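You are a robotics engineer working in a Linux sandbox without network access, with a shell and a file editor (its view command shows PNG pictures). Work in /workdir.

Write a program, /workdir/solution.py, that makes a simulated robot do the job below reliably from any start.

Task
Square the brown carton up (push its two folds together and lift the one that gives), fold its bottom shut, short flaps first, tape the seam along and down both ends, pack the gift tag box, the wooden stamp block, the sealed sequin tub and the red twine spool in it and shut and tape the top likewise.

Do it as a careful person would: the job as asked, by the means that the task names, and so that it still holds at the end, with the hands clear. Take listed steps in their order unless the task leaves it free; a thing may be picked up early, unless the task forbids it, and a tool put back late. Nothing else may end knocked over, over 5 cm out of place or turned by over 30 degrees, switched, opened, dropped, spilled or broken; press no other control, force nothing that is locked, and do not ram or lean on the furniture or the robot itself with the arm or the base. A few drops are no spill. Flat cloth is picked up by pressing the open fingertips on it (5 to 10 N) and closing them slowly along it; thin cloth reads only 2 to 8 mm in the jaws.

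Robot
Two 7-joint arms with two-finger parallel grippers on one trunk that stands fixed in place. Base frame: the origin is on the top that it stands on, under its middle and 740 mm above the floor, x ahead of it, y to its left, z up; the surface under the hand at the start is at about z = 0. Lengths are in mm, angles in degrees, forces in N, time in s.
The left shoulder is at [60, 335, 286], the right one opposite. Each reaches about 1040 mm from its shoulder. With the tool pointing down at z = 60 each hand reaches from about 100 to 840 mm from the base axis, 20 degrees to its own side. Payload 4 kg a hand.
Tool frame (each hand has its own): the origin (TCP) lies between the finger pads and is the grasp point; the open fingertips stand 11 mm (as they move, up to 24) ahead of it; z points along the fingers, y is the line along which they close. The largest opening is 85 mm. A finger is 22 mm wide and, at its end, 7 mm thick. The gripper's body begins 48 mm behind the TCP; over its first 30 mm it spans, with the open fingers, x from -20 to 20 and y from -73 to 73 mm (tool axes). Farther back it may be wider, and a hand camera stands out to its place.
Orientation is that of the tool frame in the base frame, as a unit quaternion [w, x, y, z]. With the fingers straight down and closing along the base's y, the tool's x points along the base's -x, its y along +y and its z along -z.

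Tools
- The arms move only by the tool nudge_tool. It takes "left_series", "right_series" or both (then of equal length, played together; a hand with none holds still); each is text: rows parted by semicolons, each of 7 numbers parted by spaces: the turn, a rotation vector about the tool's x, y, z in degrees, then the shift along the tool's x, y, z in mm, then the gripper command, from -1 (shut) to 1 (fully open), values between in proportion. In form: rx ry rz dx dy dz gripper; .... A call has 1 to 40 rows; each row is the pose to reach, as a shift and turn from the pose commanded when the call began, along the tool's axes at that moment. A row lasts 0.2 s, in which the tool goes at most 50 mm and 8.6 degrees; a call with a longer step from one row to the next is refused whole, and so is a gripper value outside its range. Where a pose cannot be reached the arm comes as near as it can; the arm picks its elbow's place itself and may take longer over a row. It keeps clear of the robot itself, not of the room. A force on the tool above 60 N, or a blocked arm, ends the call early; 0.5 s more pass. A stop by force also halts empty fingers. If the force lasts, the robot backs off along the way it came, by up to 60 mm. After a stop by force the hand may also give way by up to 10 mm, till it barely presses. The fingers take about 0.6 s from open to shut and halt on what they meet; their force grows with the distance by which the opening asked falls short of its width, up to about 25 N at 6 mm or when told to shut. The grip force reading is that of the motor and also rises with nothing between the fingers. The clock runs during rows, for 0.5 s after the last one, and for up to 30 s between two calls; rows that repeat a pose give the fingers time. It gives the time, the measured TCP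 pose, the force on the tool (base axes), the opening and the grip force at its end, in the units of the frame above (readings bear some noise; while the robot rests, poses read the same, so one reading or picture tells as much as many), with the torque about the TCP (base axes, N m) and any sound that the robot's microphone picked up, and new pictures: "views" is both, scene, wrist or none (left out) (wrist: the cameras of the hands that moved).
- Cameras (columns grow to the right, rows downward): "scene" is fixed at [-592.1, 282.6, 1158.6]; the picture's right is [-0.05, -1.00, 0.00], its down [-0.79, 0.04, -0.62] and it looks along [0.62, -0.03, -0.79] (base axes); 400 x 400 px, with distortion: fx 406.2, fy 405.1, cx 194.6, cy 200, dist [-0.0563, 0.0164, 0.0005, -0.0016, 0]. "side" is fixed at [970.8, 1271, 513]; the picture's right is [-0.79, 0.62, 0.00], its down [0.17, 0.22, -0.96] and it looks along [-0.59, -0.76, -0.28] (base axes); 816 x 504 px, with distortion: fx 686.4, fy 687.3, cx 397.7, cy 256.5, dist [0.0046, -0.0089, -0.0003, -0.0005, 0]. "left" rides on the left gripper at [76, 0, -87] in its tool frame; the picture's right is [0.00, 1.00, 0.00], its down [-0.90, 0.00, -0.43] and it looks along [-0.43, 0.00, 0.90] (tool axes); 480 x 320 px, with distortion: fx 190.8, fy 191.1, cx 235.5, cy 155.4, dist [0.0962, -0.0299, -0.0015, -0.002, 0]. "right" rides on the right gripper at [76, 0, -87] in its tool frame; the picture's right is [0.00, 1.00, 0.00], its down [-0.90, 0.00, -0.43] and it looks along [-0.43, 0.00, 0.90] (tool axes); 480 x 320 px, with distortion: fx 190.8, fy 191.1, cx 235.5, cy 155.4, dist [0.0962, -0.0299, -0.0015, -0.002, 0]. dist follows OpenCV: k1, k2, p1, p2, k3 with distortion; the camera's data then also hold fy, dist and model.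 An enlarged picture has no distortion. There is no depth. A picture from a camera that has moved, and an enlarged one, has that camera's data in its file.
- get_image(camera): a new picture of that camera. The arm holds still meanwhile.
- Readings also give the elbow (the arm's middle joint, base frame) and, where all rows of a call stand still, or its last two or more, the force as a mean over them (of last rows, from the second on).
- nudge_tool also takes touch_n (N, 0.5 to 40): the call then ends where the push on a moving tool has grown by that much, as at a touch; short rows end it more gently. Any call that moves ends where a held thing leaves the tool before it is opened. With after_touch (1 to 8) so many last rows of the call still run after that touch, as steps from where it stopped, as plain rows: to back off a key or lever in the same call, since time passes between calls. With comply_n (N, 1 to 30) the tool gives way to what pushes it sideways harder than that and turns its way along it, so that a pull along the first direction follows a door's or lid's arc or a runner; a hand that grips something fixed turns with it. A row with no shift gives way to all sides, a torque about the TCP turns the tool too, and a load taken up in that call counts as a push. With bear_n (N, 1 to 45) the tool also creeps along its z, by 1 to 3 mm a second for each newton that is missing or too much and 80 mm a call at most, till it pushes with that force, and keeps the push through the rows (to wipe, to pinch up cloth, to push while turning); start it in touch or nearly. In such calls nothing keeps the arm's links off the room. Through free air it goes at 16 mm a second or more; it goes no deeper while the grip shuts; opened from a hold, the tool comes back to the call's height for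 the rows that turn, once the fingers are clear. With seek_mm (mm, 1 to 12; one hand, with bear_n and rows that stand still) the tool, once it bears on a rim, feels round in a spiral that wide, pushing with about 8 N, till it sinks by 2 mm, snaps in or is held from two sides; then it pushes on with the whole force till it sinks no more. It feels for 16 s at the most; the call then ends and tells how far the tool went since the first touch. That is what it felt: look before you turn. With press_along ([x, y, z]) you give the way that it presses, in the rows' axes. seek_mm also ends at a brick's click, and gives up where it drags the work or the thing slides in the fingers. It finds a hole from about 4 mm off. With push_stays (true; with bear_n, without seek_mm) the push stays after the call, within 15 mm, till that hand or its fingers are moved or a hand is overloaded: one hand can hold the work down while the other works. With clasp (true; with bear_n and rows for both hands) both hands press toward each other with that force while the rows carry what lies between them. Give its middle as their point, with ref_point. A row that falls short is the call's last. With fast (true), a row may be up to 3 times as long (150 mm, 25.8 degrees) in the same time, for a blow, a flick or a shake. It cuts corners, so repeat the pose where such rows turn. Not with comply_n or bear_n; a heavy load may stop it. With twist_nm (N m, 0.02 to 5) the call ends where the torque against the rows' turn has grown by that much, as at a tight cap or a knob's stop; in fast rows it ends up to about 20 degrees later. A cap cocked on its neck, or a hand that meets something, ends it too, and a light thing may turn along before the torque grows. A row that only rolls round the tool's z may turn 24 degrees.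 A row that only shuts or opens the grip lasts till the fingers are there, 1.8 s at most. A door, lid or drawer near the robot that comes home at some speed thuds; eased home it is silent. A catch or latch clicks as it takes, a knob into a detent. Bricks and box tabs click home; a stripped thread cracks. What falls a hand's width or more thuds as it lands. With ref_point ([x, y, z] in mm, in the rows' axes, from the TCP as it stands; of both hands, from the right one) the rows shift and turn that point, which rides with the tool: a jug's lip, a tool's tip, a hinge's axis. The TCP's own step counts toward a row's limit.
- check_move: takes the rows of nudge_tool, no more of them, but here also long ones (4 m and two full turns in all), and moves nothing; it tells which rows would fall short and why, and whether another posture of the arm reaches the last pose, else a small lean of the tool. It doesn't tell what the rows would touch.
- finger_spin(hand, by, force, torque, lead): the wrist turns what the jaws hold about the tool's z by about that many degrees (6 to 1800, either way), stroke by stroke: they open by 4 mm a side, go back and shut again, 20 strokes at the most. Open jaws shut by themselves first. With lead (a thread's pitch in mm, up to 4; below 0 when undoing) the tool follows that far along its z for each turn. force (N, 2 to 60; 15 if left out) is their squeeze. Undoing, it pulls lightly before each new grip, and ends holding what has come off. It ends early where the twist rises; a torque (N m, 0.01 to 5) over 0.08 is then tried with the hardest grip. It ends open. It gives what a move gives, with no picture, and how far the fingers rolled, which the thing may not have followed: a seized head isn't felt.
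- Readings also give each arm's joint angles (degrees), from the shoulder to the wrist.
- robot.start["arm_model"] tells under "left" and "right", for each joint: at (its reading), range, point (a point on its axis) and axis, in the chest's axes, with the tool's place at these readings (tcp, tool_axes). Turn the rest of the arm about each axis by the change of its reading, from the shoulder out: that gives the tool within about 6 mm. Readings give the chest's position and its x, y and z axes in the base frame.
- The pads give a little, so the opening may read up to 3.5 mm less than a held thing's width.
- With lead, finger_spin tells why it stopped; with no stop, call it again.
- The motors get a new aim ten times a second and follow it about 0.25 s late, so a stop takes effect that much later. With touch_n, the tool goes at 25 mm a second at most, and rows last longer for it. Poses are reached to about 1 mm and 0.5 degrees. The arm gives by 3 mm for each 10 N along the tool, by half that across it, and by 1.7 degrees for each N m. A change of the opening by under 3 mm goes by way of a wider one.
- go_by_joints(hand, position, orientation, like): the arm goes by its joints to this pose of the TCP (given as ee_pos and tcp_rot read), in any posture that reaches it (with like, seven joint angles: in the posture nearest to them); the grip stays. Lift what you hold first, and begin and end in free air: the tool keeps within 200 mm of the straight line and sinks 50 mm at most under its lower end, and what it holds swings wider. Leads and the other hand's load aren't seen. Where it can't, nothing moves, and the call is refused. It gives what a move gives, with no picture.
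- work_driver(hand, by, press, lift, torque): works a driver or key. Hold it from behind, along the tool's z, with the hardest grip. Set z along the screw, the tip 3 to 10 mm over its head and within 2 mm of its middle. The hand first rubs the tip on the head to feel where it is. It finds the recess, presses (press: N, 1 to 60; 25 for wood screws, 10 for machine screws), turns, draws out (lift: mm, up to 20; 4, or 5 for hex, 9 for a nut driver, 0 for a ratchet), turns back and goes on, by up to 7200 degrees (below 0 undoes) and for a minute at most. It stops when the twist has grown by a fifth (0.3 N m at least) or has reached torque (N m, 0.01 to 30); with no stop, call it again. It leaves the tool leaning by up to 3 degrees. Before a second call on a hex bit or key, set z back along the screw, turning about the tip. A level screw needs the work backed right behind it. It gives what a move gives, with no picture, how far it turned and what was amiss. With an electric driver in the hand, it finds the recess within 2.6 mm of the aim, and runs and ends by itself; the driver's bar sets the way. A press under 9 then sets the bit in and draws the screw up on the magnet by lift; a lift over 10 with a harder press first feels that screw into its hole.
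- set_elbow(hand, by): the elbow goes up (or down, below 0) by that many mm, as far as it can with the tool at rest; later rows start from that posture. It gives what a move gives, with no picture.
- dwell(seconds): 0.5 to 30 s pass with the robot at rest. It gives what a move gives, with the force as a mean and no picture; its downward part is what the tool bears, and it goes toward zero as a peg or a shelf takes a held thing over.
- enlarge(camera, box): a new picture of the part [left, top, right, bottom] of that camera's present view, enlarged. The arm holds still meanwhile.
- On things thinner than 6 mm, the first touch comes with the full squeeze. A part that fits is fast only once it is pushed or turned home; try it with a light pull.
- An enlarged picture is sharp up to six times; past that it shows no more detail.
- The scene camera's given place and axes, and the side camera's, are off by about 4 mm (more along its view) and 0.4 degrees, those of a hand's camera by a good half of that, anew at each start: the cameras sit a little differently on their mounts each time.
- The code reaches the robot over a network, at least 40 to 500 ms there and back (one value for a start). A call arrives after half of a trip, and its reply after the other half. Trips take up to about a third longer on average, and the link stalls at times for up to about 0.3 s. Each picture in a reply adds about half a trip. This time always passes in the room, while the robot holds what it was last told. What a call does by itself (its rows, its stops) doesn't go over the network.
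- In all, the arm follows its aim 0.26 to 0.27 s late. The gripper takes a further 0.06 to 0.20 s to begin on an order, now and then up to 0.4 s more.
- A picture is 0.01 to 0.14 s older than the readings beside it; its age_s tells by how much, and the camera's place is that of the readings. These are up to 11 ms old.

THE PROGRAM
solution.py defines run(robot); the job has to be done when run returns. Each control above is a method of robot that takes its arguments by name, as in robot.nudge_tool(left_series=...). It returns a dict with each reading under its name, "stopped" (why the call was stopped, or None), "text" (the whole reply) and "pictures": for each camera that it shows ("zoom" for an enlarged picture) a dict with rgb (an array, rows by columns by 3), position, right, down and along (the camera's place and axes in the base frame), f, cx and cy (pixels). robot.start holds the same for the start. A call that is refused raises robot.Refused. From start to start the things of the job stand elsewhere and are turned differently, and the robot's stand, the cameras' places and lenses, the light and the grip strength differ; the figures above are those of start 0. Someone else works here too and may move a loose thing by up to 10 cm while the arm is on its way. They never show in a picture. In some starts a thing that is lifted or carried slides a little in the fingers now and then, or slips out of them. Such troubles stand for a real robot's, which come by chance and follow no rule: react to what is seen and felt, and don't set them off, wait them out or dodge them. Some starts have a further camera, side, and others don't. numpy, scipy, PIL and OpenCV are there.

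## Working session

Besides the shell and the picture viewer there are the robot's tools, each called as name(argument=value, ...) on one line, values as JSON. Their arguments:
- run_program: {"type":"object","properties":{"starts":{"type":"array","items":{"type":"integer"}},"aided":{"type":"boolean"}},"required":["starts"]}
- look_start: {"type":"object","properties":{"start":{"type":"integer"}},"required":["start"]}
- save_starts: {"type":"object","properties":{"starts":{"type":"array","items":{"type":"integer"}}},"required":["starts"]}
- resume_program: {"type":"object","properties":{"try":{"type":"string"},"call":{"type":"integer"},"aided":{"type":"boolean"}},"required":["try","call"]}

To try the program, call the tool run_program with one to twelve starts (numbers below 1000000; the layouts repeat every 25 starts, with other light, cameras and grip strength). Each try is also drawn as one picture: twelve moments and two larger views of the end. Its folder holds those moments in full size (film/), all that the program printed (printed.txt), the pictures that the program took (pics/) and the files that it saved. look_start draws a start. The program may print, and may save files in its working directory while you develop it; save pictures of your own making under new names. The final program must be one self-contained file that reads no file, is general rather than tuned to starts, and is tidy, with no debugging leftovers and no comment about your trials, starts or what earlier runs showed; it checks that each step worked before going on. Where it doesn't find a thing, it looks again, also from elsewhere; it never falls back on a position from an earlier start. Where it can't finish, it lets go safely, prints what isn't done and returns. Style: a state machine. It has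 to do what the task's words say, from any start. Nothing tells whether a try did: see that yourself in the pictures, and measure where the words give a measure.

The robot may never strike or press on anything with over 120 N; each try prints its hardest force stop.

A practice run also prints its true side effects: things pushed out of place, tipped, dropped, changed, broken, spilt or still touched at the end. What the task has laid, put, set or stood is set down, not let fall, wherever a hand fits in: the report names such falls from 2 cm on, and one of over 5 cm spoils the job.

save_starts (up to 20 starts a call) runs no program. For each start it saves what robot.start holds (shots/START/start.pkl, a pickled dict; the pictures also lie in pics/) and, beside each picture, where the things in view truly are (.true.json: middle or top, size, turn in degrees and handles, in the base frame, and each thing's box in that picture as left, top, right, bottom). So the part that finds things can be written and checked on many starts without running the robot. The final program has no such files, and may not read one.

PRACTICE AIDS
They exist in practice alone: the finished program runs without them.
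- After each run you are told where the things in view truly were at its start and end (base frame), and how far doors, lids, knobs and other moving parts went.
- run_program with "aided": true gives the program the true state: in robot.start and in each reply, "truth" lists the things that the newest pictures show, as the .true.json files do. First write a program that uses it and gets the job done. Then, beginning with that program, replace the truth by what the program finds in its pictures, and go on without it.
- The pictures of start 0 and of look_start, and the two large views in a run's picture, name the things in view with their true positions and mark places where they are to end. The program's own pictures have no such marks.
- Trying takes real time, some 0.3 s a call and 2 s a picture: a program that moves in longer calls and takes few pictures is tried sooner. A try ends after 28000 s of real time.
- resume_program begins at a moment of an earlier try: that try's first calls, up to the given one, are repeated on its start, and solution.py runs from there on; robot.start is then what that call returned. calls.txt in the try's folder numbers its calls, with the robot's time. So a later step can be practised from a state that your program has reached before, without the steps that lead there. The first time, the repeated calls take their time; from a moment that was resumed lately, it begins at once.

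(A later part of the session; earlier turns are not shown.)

```bash
cd /workdir; cat src/d_things.py src/e_vision.py
```

```text
# ---------------------------------------------------------------------------------------------- the things
# Bench, leaflet and carton share one convention: x runs along the bench toward the left arm, y toward its front.

BENCH = (-1280, 0), (-780, 0)           # from the left end of its front edge
BENCH_PARTS = (-250, -200), (-640, -220), (-1020, -90), (-250, -520), (-1020, -480)
LEAFLET, LEAFLET_SLOPE = ((-210, 210), (-96, 96)), 60
TRAY = (-100, 100), (-140, 140)
TRAY_RIM, TRAY_FLOOR = 10, 4
FLAT = (-260, 110), (-125.5, 125.5)     # from the middle of the wall that stays on the bench
LONG_WALL, SHORT_WALL, FLAP = 220, 150, 75
HALF_LENGTH, HALF_WIDTH = 112, 77       # from the carton's middle to the hinges of its flaps
SHORT_HINGE, LONG_HINGE, LID = 48, 52, 52   # heights over the middle of the walls
OPEN_END = 127
# For each way that the carton stands: the height of its walls' middle, and how far it reaches in y and z.
STANCES = {'tube': (78, (-OPEN_END, OPEN_END), 158), 'bottom up': (OPEN_END, (-79, 79), 2 * OPEN_END),
           'on its side': (78, (-LID, OPEN_END), 158), 'upright': (LID, (-79, 79), LID + OPEN_END)}
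SHUTTING = {'bottom up': 'bottom', 'upright': 'top'}
FLAP_RESTS = (0, 81), (0, 81), (0, 53, 90), (0, 53, 90)     # as made, folded and sprung back, taped down
STANDING = (-HALF_LENGTH - 3, HALF_LENGTH + 3), (-HALF_WIDTH - 2, HALF_WIDTH + 2)
FLOOR = 8

# The tape gun's frame: the origin is on the handle, x points to the nose and z up as it lies.
GUN, GUN_HEIGHT = ((-55, 252), (-47, 82)), 29
GUN_BALLS = vec([-40, 0, 0, 20], [-10, 0, 0, 20], [190, -10, 0, 35], [235, -28, 0, 32],
                *[[133 + 26 * cos(angle), 27 + 26 * sin(angle), 0, 33] for angle in range(0, 360, 72)])
ROLLER, ROLLER_RADIUS = vec(238, -33, 0), 11
HANDLE = 21
GUN_GRIP = vec(30, 0, 2), leaning(vec(-1, 0, 0), 50, camera=vec(1, 0, 0))
GUN_IN_HAND = np.c_[(GUN_BALLS[:, :3] - GUN_GRIP[0]) @ GUN_GRIP[1], GUN_BALLS[:, 3]]
GUN_WEIGHT = 4.3


class Item:
    """A thing to pack: its size and looks, its place along the carton and what it stands on there, and how it is held.

    The hand leans by `lean` toward the carton's middle and grips at `hold`: so far along its length and so high.
    """

    def __init__(self, name, size, colour, round_, place, support, lean, hold):
        self.name, self.size, self.colour, self.round = name, size, colour, round_
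        self.place, self.support, self.lean, self.hold = place, support, lean, vec(hold[0], 0, hold[1])
        self.symmetry = 0 if round_ else 90 if size[0] == size[1] else 180

    def grip(self, spot, base):
        """The pose of the hand that holds it when it stands at that spot and height."""
        return spot.place(self.hold) + UP * base, leaning(spot.x, self.lean)

    def in_hand(self):
        """Balls that wrap it, in the frame of the hand that holds it."""
        length, width, height = self.size
        centres = vec(*[(x, 0, height / 2) for x in ((width - length) / 2, (length - width) / 2)]) - self.hold
        return np.c_[centres @ leaning(vec(1, 0, 0), self.lean), [36, 36]]


ITEMS = [Item('gift tag box', (110, 54, 32), 'teal', False, 50, 0, 15, (15, 31)),
         Item('wooden stamp block', (52, 52, 24), 'wood', False, 58, 32, 15, (0, 25)),
         Item('sealed sequin tub', (44, 44, 50), 'pink', True, -82, 0, 21, (0, 38)),
         Item('red twine spool', (45, 45, 60), 'red', True, -32, 0, 10, (0, 44))]

STEPS = {'square': 'squaring the carton up', 'bottom': 'shutting and taping its bottom',
         **{item.name: f'packing the {item.name}' for item in ITEMS},
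         'top': 'shutting and taping its top', 'tidy': 'putting the tape gun and the tray back'}


def room_solids(bench):
    (end, _), (back, _) = BENCH
    return [bench.block((end, 1000), (back, 0), (-200, 0), 'bench'),
            bench.block((end - 500, 1000), (back - 500, back), (-800, 2000), 'wall'),
            bench.block((end - 500, end + 5), (back, 2000), (-800, 2000), 'wall'),
            bench.block((end, 50), (back, back + 250), (730, 1100), 'shelf')]


def leaflet_solids(leaflet):
    foot, top = leaflet.at(y=96), leaflet.at(y=96 - 306 * cos(LEAFLET_SLOPE), z=306 * sin(LEAFLET_SLOPE))
    board = Block((foot + top) / 2, vec(210, 4, norm(top - foot) / 2), axes(top - foot, leaflet.x), 'leaflet')
    return [board, leaflet.block((-135, 135), (-96, 26), (0, 120), 'leaflet'),
            leaflet.block(*LEAFLET, (0, 3), 'leaflet')]


def carton_solids(carton, stance):
    _, ys, top = STANCES[stance]
    return [carton.block((-HALF_LENGTH - 3, HALF_LENGTH + 3), ys, (0, top), 'carton')]


def item_solids(item, spot):
    length, width, height = item.size
    return [spot.block((-length / 2, length / 2), (-width / 2, width / 2), (0, TRAY_FLOOR + height), item.name)]


def gun_solids(gun):
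    return [Balls(gun.place(GUN_BALLS[:, :3]) + UP * GUN_HEIGHT, GUN_BALLS[:, 3], 'gun')]


# ---------------------------------------------------------------------------------------------- seeing
# A thing is found by laying the outline of its model over the edges in a picture. A model is a list of convex
# parts, back to front, each with its colour and its corners in the thing's own frame.

# Hue and saturation. 'bare' is whatever is not wood, and 'line' stands for a thin dark line.
COLOURS = {'card': (60, .33), 'print': (60, .16), 'wood': (63, .24), 'tape': (57, .6), 'teal': (-151, .5),
           'pink': (-2, .3), 'red': (25, .7), 'bare': (60, .2)}


class Sight:
    """A picture freed of distortion and colour cast."""

    def __init__(self, picture):
        self.position = vec(*picture['position'])
        self.axes = vec(picture['right'], picture['down'], picture['along']).T
        self.focal, self.centre = vec(picture['f'], picture.get('fy', picture['f'])), vec(picture['cx'], picture['cy'])
        rgb = picture['rgb'].astype(np.float32)
        if picture.get('dist') is not None:
            lens = np.r_[np.c_[np.diag(self.focal), self.centre], [UP]]
            maps = cv2.initUndistortRectifyMap(lens, vec(*picture['dist']), None, lens, rgb.shape[1::-1], cv2.CV_32FC1)
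            rgb = cv2.remap(rgb, *maps, cv2.INTER_LINEAR, borderMode=cv2.BORDER_REPLICATE)
        pixels = rgb[::4, ::4].reshape(-1, 3)
        pixels = pixels[(pixels.mean(1) > pixels.mean() * .8) & (pixels.max(1) < 252)]
        spread = np.ptp(pixels, axis=1) / pixels.mean(1)
        self.rgb = rgb / np.median(pixels[spread < np.percentile(spread, 15) + .1], 0)
        red, green, blue = np.moveaxis(cv2.GaussianBlur(self.rgb, (0, 0), .6), 2, 0)
        self.light = (red + green + blue) / 3
        self.chroma = np.dstack([red - green, (red + green) / 2 - blue]) / (self.light[..., None] + .12)
        black = ((self.light < .42) & (norm(self.chroma, axis=2) < .13)).astype(np.uint8)
        black = cv2.morphologyEx(black, cv2.MORPH_OPEN, np.ones((7, 7)))
        self.clear = 1 - cv2.dilate(black, np.ones((9, 9))).astype(np.float32)     # not hidden by the robot

    def pixels(self, points):
        local = (points - self.position) @ self.axes
        return self.centre + self.focal * local[..., :2] / np.maximum(local[..., 2:], 1)

    def on_level(self, pixels, height):
        rays = np.c_[(pixels - self.centre) / self.focal, np.ones(len(pixels))] @ self.axes.T
        return self.position + rays * (height - self.position[2]) / rays[:, 2:]

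    def tint(self, colour):
        """How much of that colour each pixel has, from 0 to 1."""
        if colour == 'line':
            around = cv2.morphologyEx(self.light, cv2.MORPH_CLOSE, np.ones((7, 7)))
            plain = cv2.dilate(norm(self.chroma, axis=2), np.ones((3, 3))) < .15
            return np.clip((1 - self.light / (around + 1e-3)) * 7, 0, 1) * plain
        hue, saturation = COLOURS[colour]
        along, across = self.chroma @ heading(hue)[:2], np.abs(self.chroma @ heading(hue + 90)[:2])
        share = np.clip((along - 1.5 * across) / saturation, 0, 1).astype(np.float32)
        return 1 - share if colour == 'bare' else share

    def edges(self, colour, blur):
        """For each pixel, the step out of that colour across and down, and the strength of a line."""
        soft = cv2.GaussianBlur(self.tint(colour), (0, 0), blur)
        down, across = np.gradient(soft * -2.5 * math.hypot(blur, 1))
        ridge = (soft - cv2.GaussianBlur(soft, (0, 0), 2 * blur + 2)) * math.hypot(blur, 1.5)
        layers = (0 * soft, 0 * soft, ridge) if colour == 'line' else (across, down, 0 * soft)
        return np.dstack(layers) * self.clear[..., None]

    @staticmethod
    def sample(image, pixels):
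        """The image at a table of pixels; 0 outside it."""
        return cv2.remap(image, np.clip(pixels, -9, 9e3).astype(np.float32), None, cv2.INTER_LINEAR)

    def share(self, colour, points):
        """The mean tint at those of the points that are in view, or None if few are."""
        pixels = self.pixels(points)[None]
        clear = self.sample(self.clear, pixels) > .9
        return self.sample(self.tint(colour), pixels)[clear].mean() if clear.mean() > .5 else None


class Eye:
    """A hand's camera. It sits a little off its given place, and the open fingertips in its pictures tell by how much."""

    EDGES = vec([[10.6, 43.2, 9.6], [10.6, 46.5, 9.6], [0, 0, 1]], [[9, 42.5, 9.6], [-9, 42.5, 9.6], [0, -.7, 0]],
                [[-11.4, 42.5, 7], [-11.4, 42.5, -18], [0, -.7, 0]])        # of a pad: from, to, outward

    def __init__(self):
        self.slips = []

    def sight(self, picture, pose, opening):
        sight = Sight(picture)
        if opening > OPEN - 1.5 and len(self.slips) < 9:
            self.gauge(sight, pose)
        if self.slips:
            sight.position += pose[1] @ np.median(self.slips, 0)
        return sight

    def gauge(self, sight, pose):
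        first, last, outward = np.r_[self.EDGES, self.EDGES * [1, -1, 1]].transpose(1, 0, 2)
        sides, slip = [(np.linspace(first, last, 8) + side * outward).reshape(-1, 3) for side in (1, -1)], np.zeros(3)
        for reach in (9, 1.5):
            slips = slip + vec(*itertools.product(np.linspace(-reach, reach, 19), repeat=3))
            outside, inside = (sight.sample(sight.light, sight.pixels(pose[0] + (side - slips[:, None]) @ pose[1].T))
                               for side in sides)
            contrast = np.maximum(outside - inside, 0).reshape(len(slips), 8, 6).mean(1)
            best = np.sqrt(contrast).sum(1).argmax()
            slip = slips[best]
        if contrast[best].min() > .16:
            self.slips.append(slip)


class Outline:
    """Points along the edges that a model shows from the camera's place."""

    def __init__(self, sight, parts, spot, spacing):
        corners = [spot.place(points) for _, points in parts]
        pixels = [sight.pixels(points).astype(np.float32) for points in corners]
        hulls = [cv2.convexHull(points, returnPoints=False)[:, 0] for points in pixels]
        starts, rows = np.cumsum([0] + [len(points) for points in corners]), []
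        for part, (points, ring) in enumerate(zip(pixels, hulls)):
            for a, b in zip(ring, np.roll(ring, -1)):
                span = points[b] - points[a]
                count = min(40, round(norm(span) / spacing + .2))
                rows += [(part, starts[part] + a, starts[part] + b, (i + .5) / count, *unit((span[1], -span[0])))
                         for i in range(count)]
        rows = vec(*rows).reshape(-1, 6)
        self.ends, self.along, self.normals = rows[:, 1:3].astype(int), rows[:, 3:4], rows[:, 4:]
        owner, colours = rows[:, 0].astype(int), np.array([colour for colour, _ in parts])
        outside = sight.pixels(self.points(parts, spot)) + 1.5 * self.normals
        shown = np.ones(len(rows), bool)
        for part, (points, ring) in enumerate(zip(pixels, hulls)):
            spans = np.roll(points[ring], -1, 0) - points[ring]
            inside = ((outside[:, None] - points[ring]) * spans[:, ::-1] * [1, -1]).sum(2).max(1) < 0
            shown &= ~(inside & (owner != part) & ((owner < part) | (colours[owner] == colours[part])))
        self.ends, self.along, self.normals = self.ends[shown], self.along[shown], self.normals[shown]
        self.colours = colours[owner[shown]]

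    def points(self, parts, spot):
        corners = spot.place(np.concatenate([points for _, points in parts]))
        return corners[self.ends[:, 0]] * (1 - self.along) + corners[self.ends[:, 1]] * self.along

    def strength(self, edges, pixels):
        """How well the picture's edges agree with the outline's points when these lie at a table of pixels."""
        strength = np.zeros(pixels.shape[:2], np.float32)
        for colour, image in edges.items():
            own = self.colours == colour
            if own.any():
                weights = np.c_[self.normals[own], np.ones(own.sum())].astype(np.float32)
                strength[:, own] = np.einsum('ijk,jk->ij', Sight.sample(image, pixels[:, own]), weights)
        return strength


def search(sight, parts, guess, reach, turn, blur=2.5):
    """The likeliest places of a model within so many mm and degrees of a guess."""
    edges = {colour: sight.edges(colour, blur) for colour in {colour for colour, _ in parts}}
    corners = np.concatenate([points for _, points in parts])
    step = max(1.3 * blur * norm(guess.place(corners.mean(0)) - sight.position) / sight.focal[0], reach / 55)
    grid = np.array(list(itertools.product(*[np.arange(-int(reach / step), int(reach / step) + 1) * step] * 2, [0])))
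    grid = grid[norm(grid, axis=1) <= reach]
    turns = math.ceil(math.radians(turn) * norm(corners[:, :2], axis=1).max() / step / 1.5)
    found = []
    for yaw in guess.yaw + np.linspace(-turn, turn, 2 * min(turns, 30) + 1):
        spot = Spot(guess.centre, yaw)
        outline = Outline(sight, parts, spot, 4 * blur)
        strength = outline.strength(edges, sight.pixels(outline.points(parts, spot) + grid[:, None]))
        scores = strength.sum(1) * (1 - .15 * norm(grid, axis=1) / reach)
        found.append((scores.max(), Spot(guess.centre + grid[scores.argmax()], yaw)))
    places = []
    for _, spot in sorted(found, key=lambda entry: -entry[0]):
        if not any(spot.near(other, 3 * step, 15) for other in places):
            places.append(spot)
    return places[:3]


class Match:
    """A model drawn onto the edges near a first place. Its shape may change by about the slack of each value."""

    def __init__(self, sight, model, spot, shape=(), slack=()):
        edges = {colour: sight.edges(colour, 1) for colour in {colour for colour, _ in model(*shape)}}
        values = first = vec(*spot.centre[:2], spot.yaw, *shape)
        prior = np.diag(1 / vec(40, 40, 20, *slack) ** 2)

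        def pixels(values):
            return sight.pixels(outline.points(model(*values[3:]), Spot(values[:2], values[2])))

        for window in (7, 5, 4, 3, 2, 2):
            outline = Outline(sight, model(*values[3:]), Spot(values[:2], values[2]), 4)
            now, offsets = pixels(values), np.arange(-2 * window, 2 * window + .1, .25)
            strength = outline.strength(edges, now + offsets[:, None, None] * outline.normals)
            best = (strength * np.exp(-(offsets[:, None] / window) ** 2 / 3)).argmax(0)
            near = strength * (np.abs(offsets[:, None] - offsets[best]) < 1.6)
            misses = offsets[near.argmax(0)]
            weights = np.clip(near.max(0) * 5 - 1, 0, 1) / (1 + (2 * misses / window) ** 2) ** 2
            rates = np.array([((pixels(values + change) - now) * outline.normals).sum(1) / .1
                              for change in np.eye(len(values)) * .1])
            known = (rates * weights) @ rates.T / 4 + prior
            values = values + np.linalg.solve(known, (rates * weights) @ misses / 4 + prior @ (first - values))
        agree = (np.abs(misses) < 1.8) & (near.max(0) > .25)
        self.spot, self.shape, self.count = Spot(values[:2], values[2]), values[3:], agree.sum()
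        self.share = self.count / max((sight.sample(sight.clear, now[None]) > .9).sum(), 1)
        self.doubt = np.sqrt(np.diag(np.linalg.inv(known)))
        self.worth = self.count * self.share


def match(sight, model, guess, reach=130, turn=36, shape=(), slack=(), share=.6, doubt=2.0, blur=2.5):
    """The best match of a model that is good enough: that share of its edges is seen, and they fix its place."""
    matches = [Match(sight, model, spot, shape, slack) for spot in search(sight, model(*shape), guess, reach, turn, blur)]
    matches = [found for found in matches if found.share >= share and found.doubt[:2].max() < doubt]
    return best_of(matches)


def best_of(matches):
    return max(filter(None, matches), key=lambda found: found.worth, default=None)


def patches(sight, colour, height, least, most):
    """The middles of the patches of a colour that cover so many square mm if they lie at that height."""
    mask = (sight.tint(colour) * sight.clear > .55).astype(np.uint8)
    _, _, stats, pixels = cv2.connectedComponentsWithStats(mask)
    points = sight.on_level(pixels, height)
    depths = (points - sight.position) @ sight.axes[:, 2]
    areas = stats[:, cv2.CC_STAT_AREA] * (depths / sight.focal[0]) ** 2
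    return [points[i] for i in np.argsort(-areas) if i and least < areas[i] < most and 0 < depths[i] < 900][:3]


def box(xs, ys, zs):
    return vec(*itertools.product(xs, ys, zs))


def drum(x, y, radius, *zs):
    return vec(*[vec(x, y, z) + heading(angle) * radius for z in zs for angle in range(0, 360, 20)])


def bench_model():
    return [('bare', box((-900, 0), (-700, 0), [0]))]


def leaflet_model():
    """The drawings on the leaflet's board."""
    def carton(low, high):
        return (-45, high), (-15, high + 21), (45, high), (45, low), (15, low - 22), (-45, low)

    rows = ([((-44, 238), (40, 205), (40, 146), (-44, 178)), carton(169, 241), carton(181, 241), carton(185, 240)],
            [carton(48, 97), carton(57, 87), carton(57, 87), ((-44, 97), (46, 97), (46, 32), (-44, 32))])
    return [('print', vec(*[(148 - 100 * column - x, LEAFLET[1][1] - up * cos(LEAFLET_SLOPE), up * sin(LEAFLET_SLOPE))
                            for x, up in drawing])) for row in rows for column, drawing in enumerate(row)]


def sleeve_model(opened):
    """The carton lying on a long wall, opened from flat by that angle."""
    wall = box((-LONG_WALL / 2, LONG_WALL / 2), FLAT[1], [2])
    return [('card', np.r_[wall, wall + vec(-SHORT_WALL * cos(opened), 0, SHORT_WALL * sin(opened) + 5)])]


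def tray_model():
    corners = [vec(x * (TRAY[0][1] - 11), y * (TRAY[1][1] - 11), 6) for x in (1, -1) for y in (1, -1)]
    return [('line', np.concatenate([corner + drum(0, 0, 10, 0)[::3] for corner in corners]))]


def gun_model():
    return [('teal', box((-58, 69), (-9, 12), (15, 43))), ('tape', drum(128, 28, 53, 5, 53)),
            ('teal', drum(128, 28, 37, 55))]


def item_model(item, base=TRAY_FLOOR):
    length, width, height = item.size
    if item.colour == 'red':
        return [('red', drum(0, 0, width / 2 - 2, base + 3, base + height)), ('card', drum(0, 0, width / 2, base + height))]
    if item.round:
        return [(item.colour, drum(0, 0, width / 2, base, base + height))]
    return [(item.colour, box((-length / 2, length / 2), (-width / 2, width / 2), (base, base + height)))]


def carton_model(stance, flaps, rolled=0.0, middle=None):
    """The carton in that stance and rolled on by an angle, its left, right, front and back flaps folded in by so much."""
    def flap(hinge, inward, half, angle):
        edge = hinge + FLAP * (inward * sin(angle) + UP * cos(angle))
        outer, along = 2 * (UP * sin(angle) - inward * cos(angle)), half * vec(-inward[1], inward[0], 0)
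        return vec(*[end + along * way + outer * face for end in (hinge, edge) for way in (1, -1) for face in (1, -1)])

    low = -OPEN_END if stance in ('tube', 'bottom up') else -LID
    parts = [box((-HALF_LENGTH - 1, HALF_LENGTH + 1), (-HALF_WIDTH - 1, HALF_WIDTH + 1), (low, LID))]
    for side, short, long in zip((1, -1), flaps[:2], flaps[2:]):
        parts += [flap(vec(side * (HALF_LENGTH - 1), 0, SHORT_HINGE), vec(-side, 0, 0), SHORT_WALL / 2 - 2, short),
                  flap(vec(0, side * (HALF_WIDTH - 1), LONG_HINGE), vec(0, -side, 0), LONG_WALL / 2, long)]
    turn = rot((1, 0, 0), rolled - 90 * (stance in ('tube', 'on its side')))
    return [('card', part @ turn.T + UP * (middle or STANCES[stance][0])) for part in parts]


def find_bench(sight, feet):
    """The bench, by its front edge and its left end. The robot's feet stand on it."""
    spots = search(sight, bench_model(), Spot(sight.position, bearing(feet[0] - feet[1]) - 20), 520, 55, blur=3.5)
    matches = [Match(sight, bench_model, spot) for spot in spots]
    return best_of(found for found in matches if found.count > 36 and found.doubt[:2].max() < 4
                   and found.spot.local(feet)[:, :2].max() < -30)


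def find_leaflet(sight, guess, reach=130):
    return match(sight, leaflet_model, guess, reach, share=.5, blur=2)


def find_sleeve(sight, guess, reach=130, angles=(0,)):
    """The carton lying on a long wall, opened by about one of the angles."""
    return best_of(match(sight, sleeve_model, guess, reach, shape=[angle], slack=[3 + 9 * (angle > 0)], share=.55)
                   for angle in angles)


def find_tray(sight, guess=None):
    """The tray near a guess, or else round the things on it."""
    if guess:
        return match(sight, tray_model, guess, share=.45, blur=2)
    return best_of(match(sight, tray_model, Spot(point, 0), 140, 90, share=.45, blur=2)
                   for colour in ('pink', 'teal') for point in patches(sight, colour, 45, 600, 7000)[:1])


def find_gun(sight, guess=None, share=.6):
    """The tape gun near a guess, or else by any patch of its colour."""
    return guess and match(sight, gun_model, guess) or best_of(
        match(sight, gun_model, Spot(point, 0), 150, 180, share=share)
        for point in patches(sight, 'teal', 50, 1200, 7000))


def find_item(sight, item, guess, reach=130, base=TRAY_FLOOR):
    return match(sight, lambda: item_model(item, base), guess, reach, item.symmetry / 2, share=.5, doubt=3, blur=1.5)


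def find_carton(sight, guess, stance, flaps):
    """The squared carton in that stance. Each flap is tried at every angle where it can come to rest."""
    def model(*flaps):
        return carton_model(stance, flaps)

    def slack(flaps):
        return [3 if angle in (0, 90) else 9 for angle in flaps]

    found = match(sight, model, guess, shape=flaps, slack=slack(flaps), share=.35, doubt=4)
    if found and stance in SHUTTING:
        for index, angle in ((index, angle) for index, rests in enumerate(FLAP_RESTS) for angle in rests):
            if angle != flaps[index]:
                others = (*flaps[:index], angle, *flaps[index + 1:])
                other = Match(sight, model, found.spot, others, slack(others))
                if other.share > found.share + .05:
                    found, flaps = other, others
    return found if found and found.share > .55 else None


def find_tilt(sights, spot, stance):
    """By how much the carton between the hands is rolled past that stance."""
    return None


def taped(sight, points, aside):
    """Whether a strip runs through the points whose colour differs from that of the card to either side of it."""
    middle, *sides = (sight.sample(sight.chroma, sight.pixels(points + by)[None])[0] for by in (0, aside, -aside))
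    return (np.minimum(*[norm(middle - side, axis=1) for side in sides]) > .07).mean() > .7
```

```bash
cd /workdir; cat src/f_moves.py; sed -n 1,260p src/g_job.py
```

```text
# ---------------------------------------------------------------------------------------------- poses for each step

STATION = Spot((314, 280), 45)          # where both arms reach all sides of the carton
HANDOVER = Spot((170, -180), -90)       # where both arms can take the tape gun
EASY_REACH = 520
FOLD_PAST = 135                         # card springs back, so each crease is folded further than it is to stay
SHORT_FLAP_PAST = {'bottom up': 138, 'upright': 117}
BITE = 7                                # how far the hands press in on the folds
SPIN = 156                              # the hands' spin that rolls the carton by about a quarter turn
ROLL_HEIGHT = 168
TAIL = 48                               # how far the tape goes down each end wall
# Postures of the left arm from which the whole stroke of the tape gun can be made.
STROKE_POSTURES = vec([-1, -72, -50, 125, -28, 66, -164], [-10, -80, -40, 125, -37, 74, -150],
                      [-20, -88, -30, 125, -43, 85, -138])
STROKE_ELBOW = 606                      # the height of its elbow that leads on from the middle of the stroke


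def view_from(target, distance, side, lean=0):
    """The pose from which the hand's camera looks down on target, past the open fingers, from that side."""
    orientation = leaning(heading(side), lean)
    camera = target + distance * (UP * cos(lean + 14) + heading(side) * sin(lean + 14))
    return camera - orientation @ HAND_CAMERA, orientation, OPEN


def grip_pose(spot, point, turn, opening):
    """The fingertips straight down at a point of a thing that is slid along the bench."""
    return fingertips_at(spot.at(*point), leaning(heading(spot.yaw + turn), 0), opening)


def fold_poses(flat, opened, tipped, slid, bite=0.0):
    """Both hands at the folds of a carton that is opened, tipped up on its middle crease and slid by so much."""
    crease = flat.at(slid - LONG_WALL / 2, z=2)
    left = crease + LONG_WALL * (flat.x * cos(tipped) + UP * sin(tipped))
    right = crease + SHORT_WALL * (-flat.x * cos(opened - tipped) + UP * sin(opened - tipped))
    poses = []
    for fold, out, lean in ((left, flat.x, np.interp(opened, [45, 120], [0, 30])), (right, -flat.x, tipped * .4)):
        orientation = leaning(out, lean, camera=flat.x)
        across = out * cos(lean) - UP * sin(lean)
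        overlap = np.interp(fold[2], [2, 12, 110], [-22 * sin(lean), 0, 8])
        poses.append(fingertips_at(fold + across * 11 - out * bite + orientation[:, 2] * overlap, orientation, 42))
    return poses


def clasp_pose(carton, side, height, spin, gap):
    """One hand's fingertips on the middle of its end wall, the hand spun about its own axis."""
    orientation = leaning(carton.x * side, 35) @ rot(UP, -side * spin)
    return fingertips_at(carton.at(side * (HALF_LENGTH + 1 + gap), z=height), orientation, normal=carton.x * side)


def on_flap(hinge, inward, angle, radius):
    """A point on the outside of a flap that is folded in by that angle, and the flap's normal."""
    normal = UP * sin(angle) - inward * cos(angle)
    return hinge + radius * (inward * sin(angle) + UP * cos(angle)) + 2 * normal, normal


def flap_pose(hinge, inward, angle, radius, orientation):
    point, normal = on_flap(hinge, inward, angle, radius)
    return fingertips_at(point, orientation, normal=normal)


def short_flap_poses(carton, middle, side, spin, last):
    """One hand folding the short flap at its own end past level, as it springs back."""
    hinge, out = carton.at(side * HALF_LENGTH, 0, middle + SHORT_HINGE), carton.x * side
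    orientation = leaning(out, 30) @ rot(UP, spin)
    return [flap_pose(hinge, -out, angle, 52, orientation) for angle in sweep(-22, last)]


def astride_pose(carton, middle, height):
    """The left hand's open fingertips over the ends of both short flaps, leaving room for the back flap."""
    return fingertips_at(carton.at(0, 33, middle + SHORT_HINGE + height), leaning(-carton.y, 8, camera=carton.y), OPEN)


def long_flap_poses(carton, middle, side, x, orientation, first, last):
    """One hand folding the front (side 1) or the back (side -1) long flap."""
    hinge = carton.at(x, side * HALF_WIDTH, middle + LONG_HINGE)
    return [flap_pose(hinge, -side * carton.y, angle, 54, orientation) for angle in sweep(first, last)]


def edge_poses(carton, middle, side, x, orientation, first, last):
    """The ends of the shut fingers on a long flap's edge, drawing it along. Their push keeps the carton in place."""
    hinge = carton.at(x, side * HALF_WIDTH, middle + LONG_HINGE)
    return [fingertips_at(hinge + FLAP * (UP * cos(angle) - side * carton.y * sin(angle)), orientation)
            for angle in sweep(first, last, 4)]


def seam_pose(carton, height, opening):
    """The right hand's fingertips either side of the seam, near the end that the tape gun comes to last."""
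    orientation = leaning(heading(carton.yaw - 110), 20, camera=heading(carton.yaw - 150))
    return fingertips_at(carton.at(48, 0, height + 5.5), orientation, opening)


def aside_pose(carton, height):
    """The right hand's fingertips on the back flap, out of the tape gun's way."""
    return fingertips_at(carton.at(48, -56, height), leaning(-carton.y, 25), normal=UP)


def gun_grip_pose(gun):
    return gun.place(GUN_GRIP[0]) + UP * GUN_HEIGHT, gun.axes @ GUN_GRIP[1]


def gun_lifts(gun):
    """Ways up from the bench for the hand with the gun: straight, or first out from under what stands over it."""
    grip = gun_grip_pose(gun)
    return [[shifted(grip, gun.x * x + gun.y * y + UP * z) for x, y, z in ((0, 0, 0), (0, 0, 15), (*out, 25), (*out, 160))]
            for out in ((0, 0), (0, -30), (-50, 0), (-30, -50), (0, 30))]


def roller_pose(carton, x, z, lean, tilt):
    """The hand's pose with the gun's roller there over the seam, its handle leaning forward and tilted back."""
    gun = rot(carton.x, tilt) @ axes(carton.y, -UP * cos(lean) - carton.x * sin(lean))
    return carton.at(x, 0, z) + gun @ (GUN_GRIP[0] - ROLLER), gun @ GUN_GRIP[1]


def stroke_poses(carton, lid, tilt):
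    """The first half of the tape gun's stroke: up the near end wall and along the seam."""
    wall, top = HALF_LENGTH + ROLLER_RADIUS, lid + ROLLER_RADIUS
    points = ((-wall - 30, lid, -30), (-wall, lid - TAIL, -30), (-wall, top, -24), (-104, top, -19), (-85, top, -15),
              (-65, top, -10), (0, top, 0))
    return [roller_pose(carton, *point, tilt) for point in points]


def packing_poses(carton, item):
    """The hand's way with an item: over the carton, down its middle, over the item's place and down on it."""
    bottom = FLOOR + item.support
    stops = (.6, OPEN_END + LID + 30), (.6, 80), (1, bottom + 20), (1, bottom)
    return [item.grip(carton.moved(item.place * share, turn=180 * (item.place > 0)), base) for share, base in stops]


def leaflet_grips(leaflet):
    """Ways to pinch the leaflet's board, at its top edge or at a side edge."""
    slope = UP * sin(LEAFLET_SLOPE) - leaflet.y * cos(LEAFLET_SLOPE)
    edges = (0, 300, 0), (180, 300, -40), (-180, 300, 30), (204, 170, 80), (204, 230, 85), (-204, 170, -80)
    return [(leaflet.at(x, LEAFLET[1][1]) + slope * up, axes(-slope * cos(turn) - leaflet.x * sin(turn), across))
            for x, up, turn in edges for across in np.outer((1, -1), leaflet.x * cos(turn) - slope * sin(turn))]


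def leaflet_place(home):
    """Where the leaflet is to stand: at home, or eased back by the finger's width or two that the carton needs."""
    def gap(spot):
        return apart(STATION.outline(*STANDING), spot.outline(*LEAFLET))

    spots = [Spot(home.centre - STATION.y * back, home.yaw + turn) for back in range(0, 31, 3) for turn in range(-12, 13, 2)]
    return home if gap(home) > 5 else max(spots, key=lambda spot: min(gap(spot), 22) - .4 * abs(spot.yaw - home.yaw)
                                          - .2 * norm(spot.centre - home.centre))


class Floor:
    """Finds room on the bench, and ways along it, for the things that are slid about."""

    def __init__(self, bench, leaflet, bases):
        self.bench, self.leaflet = bench, leaflet.outline(*LEAFLET)
        self.left_base = bases[0]
        self.posts = [disc(centre, 52) for centre in (*bases, vec(0, 0))]

    def room(self, outline, others=(), overhang=0):
        """The gap that an outline keeps to the leaflet, the robot's feet, the bench's edges and the others."""
        inside = self.bench.local(np.c_[outline, np.zeros(len(outline))])[:, :2]
        edges = min(overhang - inside.max(), (inside - [BENCH[0][0], BENCH[1][0]]).min())
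        if edges < -20:
            return edges
        return min(edges, *[apart(outline, other) for other in (self.leaflet, *self.posts, *others)])

    def flat_place(self):
        """Where the flat carton has room to open."""
        def worth(spot):
            away = .03 * norm(spot.centre - STATION.centre) + .3 * abs(spot.yaw - STATION.yaw)
            return min(self.room(spot.outline(*FLAT), overhang=30), 14) - away

        return max((STATION.moved(x, y, turn) for x in (0, 20, *range(120, 211, 15)) for y in range(0, 101, 4)
                    for turn in (0, 4, -4, 8, -8)), key=worth)

    def nearest_free(self, shape, home, others):
        """The place nearest to home that keeps clear of the others and within reach of the left arm."""
        def cost(spot):
            stretch = max(0, norm(spot.centre - self.left_base) - EASY_REACH)
            return norm(spot.centre - home.centre) + 2.5 * abs(spot.yaw - home.yaw) + stretch

        shifts = range(-440, 441, 20)
        spots = [Spot(home.centre + self.bench.x * x + self.bench.y * y, home.yaw + turn)
                 for x in shifts for y in shifts for turn in (0, 15, -15, 30, -30, 45, -45)]
        enough, best = min(10, self.room(home.outline(*shape), overhang=25)), (-math.inf, None)
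        for spot in sorted(spots, key=cost):
            room = self.room(spot.outline(*shape), others, overhang=25)
            if room >= enough:
                return spot
            if room > best[0] + 2:
                best = room, spot
        return best[1]

    def way(self, shape, start, goal, others):
        """Places that lead smoothly from start to goal, past the leaflet and the others."""
        others = [self.leaflet, *others]
        needs = [min(14, *[apart(end.outline(*shape), other) for end in (start, goal)]) for other in others]
        aside, count = heading(bearing(goal.centre - start.centre) + 90), int(norm(goal.centre - start.centre) / 50) + 2
        costs, ways, last = np.zeros(1), [[start]], start.outline(*shape)[None]
        for share in np.arange(1, count + 1) / count:
            straight = start.toward(goal, share)
            spots = [goal] if share == 1 else [Spot(straight.centre + aside * by, straight.yaw + turn)
                                               for by in range(-150, 151, 10) for turn in range(-30, 31, 10)]
            outlines = np.array([spot.outline(*shape) for spot in spots])
            lack = [sum(max(0, need - apart(outline, other)) for other, need in zip(others, needs))
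                    for outline in outlines]
            totals = costs + ((outlines[:, None] - last) ** 2).sum((2, 3)) / 2000
            ways = [ways[before] + [spot] for before, spot in zip(totals.argmin(1), spots)]
            costs, last = totals.min(1) + lack, outlines
        return ways[0]

    def parking(self, tray, flat):
        """Where the tray is out of the way of all that is done with the carton."""
        flat_place = self.flat_place()
        core = (FLAT[0][0] + 15, FLAT[0][1]), (FLAT[1][0] + 15, FLAT[1][1] - 15)
        camera = np.clip(flat_place.local(STATION.at(280))[0], 190, 225)
        work = [hull(np.r_[flat.outline(*core), flat_place.outline(*core)]), flat_place.outline(*FLAT),
                flat_place.outline((0, 150), (-130, 130)), flat_place.outline((0, camera), (-30, 30)),
                STATION.outline((-150, 150), (-90, 140))]
        return self.nearest_free(TRAY, tray, work)
# ---------------------------------------------------------------------------------------------- skills

class Worker:
    """What is known of the things on the bench, and the looks and moves that the states are made of."""

    def __init__(self, robot):
        self.rig = Rig(robot)
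        self.left, self.right = self.rig.left, self.rig.right
        self.bench = self.leaflet = self.leaflet_goal = self.carton = self.tray = self.tray_home = None
        self.gun = self.gun_home = self.gun_rest = None
        self.items = {}
        self.stance, self.opened, self.flaps = 'flat', 0.0, (0, 0, 0, 0)

    @property
    def floor(self):
        return Floor(self.bench, self.leaflet, [self.left.chain.base, self.right.chain.base])

    def furnish(self):
        """Tells the planner where things were last seen. Till the leaflet is found, the hands keep high."""
        scenery = self.rig.scenery = {}
        if self.bench:
            scenery['room'] = room_solids(self.bench)
        if self.leaflet:
            scenery['leaflet'] = leaflet_solids(self.leaflet)
        else:
            scenery['unseen'] = [Spot((0, 0), 0).block((150, 900), (-900, 900), (0, 260), 'unseen')]
        if self.carton and self.stance in STANCES:
            scenery['carton'] = carton_solids(self.carton, self.stance)
        if self.gun:
            scenery['gun'] = gun_solids(self.gun)
        for item in ITEMS:
            if item.name in self.items:
                scenery[item.name] = item_solids(item, self.items[item.name])

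    # ------------------------------------------------------------------ looking

    def look(self, what, views, find):
        """Looks for a thing, view after view. A view is a hand, what it aims at and a choice of poses for it."""
        rig = self.rig
        for hand, target, poses in views:
            number = rig.best(hand, [[pose] for pose in poses], enough=30, least=5, ignoring=('other arm',))
            if number is None:
                continue
            position, orientation, _ = pose = poses[number]
            try:
                self.reach(hand, [pose], sight=Rod(target, position + orientation @ HAND_CAMERA, 70, 'sight'))
            except NoWay:
                continue
            sight = rig.sight(hand)
            self.mind_leaflet(sight)
            found = find(sight)
            if found:
                return found
        raise Trouble(f'cannot find the {what}')

    def views_of(self, target, distance, hand=None, side=None):
        """Views down on target, the nearer free hand's first; then from other sides and from farther off."""
        hands = [hand] if hand else [hand for hand in (self.left, self.right) if hand.load is None]
        hands.sort(key=lambda hand: norm(hand.chain.base - target))
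        views = []
        for (turn, more), hand in itertools.product(((0, 0), (90, 70), (-90, 130)), hands):
            first, home = bearing(hand.pose[1][:, 0]) if side is None else side, bearing(hand.chain.base - target)
            poses = [view_from(target, distance + more, first + turn + by) for by in (0, 45, -45, 90, -90, 135, -135, 180)]
            poses += [view_from(target, distance + more, home + turn / 3, lean) for lean in (15, 30)]
            views.append((hand, target, poses))
        return views

    def views_round(self, first):
        """Views of all the bench, beginning with the part at that place on it."""
        places = sorted(BENCH_PARTS, key=lambda place: math.dist(place, first))
        return [view for number, place in enumerate(places)
                for view in self.views_of(self.bench.at(*place), 390)[:1 if number else 4]]

    def mind_leaflet(self, sight):
        """Notes where the leaflet is, if the picture shows that it is no longer where it was."""
        if self.leaflet and Match(sight, leaflet_model, self.leaflet).share < .3:
            found = find_leaflet(sight, self.leaflet)
            if found and not found.spot.near(self.leaflet, 15, 4):
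                self.leaflet = found.spot
                self.furnish()

    def look_at_leaflet(self):
        views = self.views_of(self.leaflet.at(y=60, z=100), 400, side=self.bench.yaw + 90)
        self.leaflet = self.look('leaflet', views, lambda sight: find_leaflet(sight, self.leaflet, 160)).spot
        self.furnish()

    def look_at_sleeve(self, angles=(0,)):
        found = self.look('carton', self.views_of(self.carton.at(-60), 400),
                          lambda sight: find_sleeve(sight, self.carton, angles=angles))
        self.carton, self.opened = found.spot, found.shape[0]
        return self.carton

    def look_at_carton(self, other_stance=None):
        """Sees where the squared carton is and how its flaps stand, or that it is in the other stance."""
        def find(sight):
            finds = [(find_carton(sight, self.carton, stance, flaps), stance) for stance, flaps in chances]
            return max(((found, stance) for found, stance in finds if found), key=lambda find: find[0].share, default=None)

        chances = [(self.stance, [min(rests, key=lambda rest: abs(rest - angle))
                                  for angle, rests in zip(self.flaps, FLAP_RESTS)])]
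        if other_stance:
            chances.append(other_stance)
        views = self.views_of(self.carton.at(z=STANCES[self.stance][2]), 310)
        found, self.stance = self.look('carton', views, find)
        self.carton, self.flaps = found.spot, tuple(found.shape)
        self.furnish()
        return self.carton

    def look_at_tray(self, wanted):
        """Sees where the tray is, and those of the wanted things that are on it or beside it."""
        def find(sight):
            found = find_tray(sight, self.tray) or find_tray(sight)
            for item in wanted if found else ():
                seen = find_item(sight, item, found.spot, 170)
                if seen:
                    self.items[item.name] = seen.spot
            return found

        views = self.views_of(self.tray.centre, 400) if self.tray else []
        self.tray = self.look('tray', views + self.views_round((0, 0)), find).spot
        self.furnish()
        return self.tray

    def look_at_gun(self, hand):
        grip, middle = (*gun_grip_pose(self.gun), OPEN), self.gun.at(100)
        views = [(hand, middle, [shifted(grip, UP * height - self.gun.x * back) for back in (30, 70, 110)])
                 for height in (190, 270)]
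        guess, self.gun = self.gun, None
        self.gun = self.look('tape gun', views + self.views_of(middle, 400, hand), lambda sight: find_gun(sight, guess)).spot
        self.furnish()
        return self.gun

    # ------------------------------------------------------------------ small moves

    def rest(self, hand, later=()):
        """Takes the hand a short way off to where it hangs high and its arm has room. Tells whether it found any."""
        rig, chain = self.rig, hand.chain
        q = hand.q + rig.rng.normal(size=(12000, 7)) * rig.rng.uniform(0, 45, (12000, 1))
        positions, orientations, _, _ = chain.forward(q)
        fit = hand.usual(q) & (chain.slack(q) > 12) & (abs(positions[:, 2] - 400) < 110) & (orientations[:, 2, 2] < -.75)
        q, positions, orientations = q[fit], positions[fit], orientations[fit]
        room = chain.clearance(q, hand.shape(), [*rig.obstacles(hand), *later])
        if not (room > 10).any():
            return False
        best = np.where(room > 10, np.minimum(room, 50) - .15 * norm(q - hand.q, axis=1), -math.inf).argmax()
        rig.travel(hand, [(positions[best], orientations[best])], like=q[best])
        return True

    def reach(self, hand, poses, ignoring=(), sight=None, **options):
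        """Takes the hand to the first of the poses, with the other arm out of their way and out of its sight."""
        rig, other = self.rig, self.rig.other(hand)
        alone, together = (rig.rate(hand, poses, (*ignoring, *more), **options) for more in (['other arm'], []))
        cramped = alone and (not together or together[0][1] < min(alone[0][1] - 2, 35))
        if cramped or sight and other.chain.gaps(other.q, other.shape(), [sight])[0].min() < 0:
            for q, _ in alone[:12:3]:
                if self.rest(other, [hand.chain.swept(q, poses, hand.shape())] + [sight] * bool(sight)):
                    break
        rig.travel(hand, poses, ignoring=ignoring, **options)

    def rise(self, hand, by):
        self.rig.go(hand, shifted(hand.pose, UP * by))

    def back_off(self, hand):
        """Lets go of what the fingers only pinch, and lifts the hand clear of all things."""
        rig = self.rig
        if hand.load is None and hand.width > hand.opening + 1.5:
            rig.grip(hand, min(hand.width + 14, OPEN))
        solids = [solid for solid in sum(rig.scenery.values(), []) if solid.name != 'unseen']
        height = next((by for by in range(0, 300, 20) if hand.pose[0][2] + by > 110
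                       and hand_room(shifted(hand.pose, UP * by), hand.width, solids) > 25), 100)
        ways = [[hand.pose, shifted(hand.pose, UP * height - hand.pose[1][:, 2] * back)] for back in (0, 40)]
        number = rig.best(hand, ways, enough=5, like=hand.q, ignoring=('carton', 'gun', 'leaflet', 'unseen', *self.items))
        if height and number is not None:
            rig.go(hand, ways[number][1], touch_n=15)

    def feel_bench(self, hand, pose):
        """Lowers the fingertips to the bench under the pose, and leaves them just over it."""
        self.rig.go(hand, shifted(pose, UP * 8))
        if not self.rig.go(hand, shifted(pose, UP * -14), touch_n=2):
            raise Trouble('the fingertips do not meet the bench')
        self.rig.go(hand, shifted(hand.measured, UP * 1.5))

    def press(self, hand, direction, force, stiffness):
        """Shifts the hand along direction till it pushes with about that force. Gives the shift."""
        total = 0.0
        for _ in range(6):
            missing = force + hand.force @ direction
            if abs(missing) < .2 * force:
                return total
            step = np.clip(missing / stiffness, -6, 6)
            pose = shifted(hand.pose, direction * step)
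            self.rig.go(hand, pose, pose, pose, mm=3)
            total += step
        if -hand.force @ direction < .5 * force:
            raise Trouble(f'the {hand.name} hand meets nothing to press on')
        return total

    def hold_down(self, hand, force):
        """Leaves the hand pressing down with that force while the other one works."""
        self.rig.go(hand, *[hand.pose] * 8, bear_n=force, press_along=(-UP @ hand.pose[1]).tolist(), push_stays=True)
        if hand.force[2] < .6 * force:
            raise Trouble(f'the {hand.name} hand has no hold on the carton')

    def draw_flap(self, hand, poses):
        """Bears on a flap's edge at the first of the poses and draws it through the rest."""
        rig = self.rig
        rig.go(hand, shifted(poses[0], UP * 10))
        if not rig.go(hand, shifted(poses[0], UP * -10), touch_n=3):
            raise Trouble('the fingertips miss the edge of the flap')
        sink = hand.pose[0][2] - poses[0][0][2] - self.press(hand, -UP, 12, 2.5)
        rig.go(hand, *[shifted(pose, UP * sink) for pose in poses], mm=4)

    # ------------------------------------------------------------------ sliding and carrying

    def reach_to_slide(self, hands, way, grips, ignoring):
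        """Takes a hand over one of the grips on a thing. Gives it and its poses along as much of the way as it can go."""
        for count, hand in itertools.product(range(len(way), 1, -2), hands):
            choices = []
            for grip in grips:
                poses = [grip_pose(spot, *grip) for spot in way[:count]]
                choices.append([shifted(poses[0], UP * 110), *poses, shifted(poses[-1], UP * 110)])
            number = self.rig.best(hand, choices, enough=12, least=4, ignoring=('other arm', *ignoring))
            if number is not None:
                self.reach(hand, choices[number], ignoring=ignoring)
                return hand, choices[number][1:-1]
        raise Trouble('no hand can slide it')

    def drag(self, hands, way, points):
        """Slides the carton along the way, pressing on it at one of the points."""
        rig = self.rig
        grips = [(point, turn, OPEN) for point, turn in itertools.product(points, (0, -45, -90, 45, 180, 135))]
        hand, poses = self.reach_to_slide(hands, way, grips, ('carton',))
        rig.go(hand, shifted(poses[0], UP * 12))
        if not rig.go(hand, shifted(poses[0], UP * -8), touch_n=6):
            raise Trouble('the fingertips do not meet the carton')
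        rig.go(hand, *[hand.pose] * 4, bear_n=10)
        sunk = UP * (hand.pose[0][2] - poses[0][0][2])
        rig.go(hand, *[shifted(pose, sunk) for pose in poses[1:]], mm=15, deg=3, bear_n=10)
        self.rise(hand, 110)
        self.carton = way[len(poses) - 1]
        self.furnish()

    def slide_tray(self, goal):
        """Pinches the tray's rim and slides the tray to goal."""
        rig, hand, tray = self.rig, self.left, self.tray
        carton = self.carton.outline(*(FLAT if self.stance == 'flat' else STANDING))
        way = self.floor.way(TRAY, tray, goal, [carton, *self.floor.posts])
        pull = unit(tray.local(goal.centre) + 1e-6)
        half_x, half_y = TRAY[0][1] - 2, TRAY[1][1] - 2
        rim = [(side * half_x, y, 90) for side in (1, -1) for y in np.linspace(-110, 110, 9)]
        rim += [(x, side * half_y, 0) for side in (1, -1) for x in np.linspace(-70, 70, 5)]
        rim.sort(key=lambda point: abs(point[0] * pull[1] - point[1] * pull[0]) - .2 * (point[:2] @ pull[:2]))
        solids = [solid for name in self.items for solid in rig.scenery[name]]
        grips = [((x, y, TRAY_FLOOR + 2.5), turn + flip, 24) for x, y, turn in rim for flip in (0, 180)]
        grips = [grip for grip in grips if hand_room(grip_pose(tray, *grip), 24, solids) > 3]
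        _, poses = self.reach_to_slide([hand], way, grips, tuple(self.items))
        goal = way[len(poses) - 1]
        rig.go(hand, shifted(poses[0], UP * 70))
        if rig.go(hand, poses[0], touch_n=8) and hand.pose[0][2] > poses[0][0][2] + 3:
            raise Trouble('the fingers land on something beside the rim')
```

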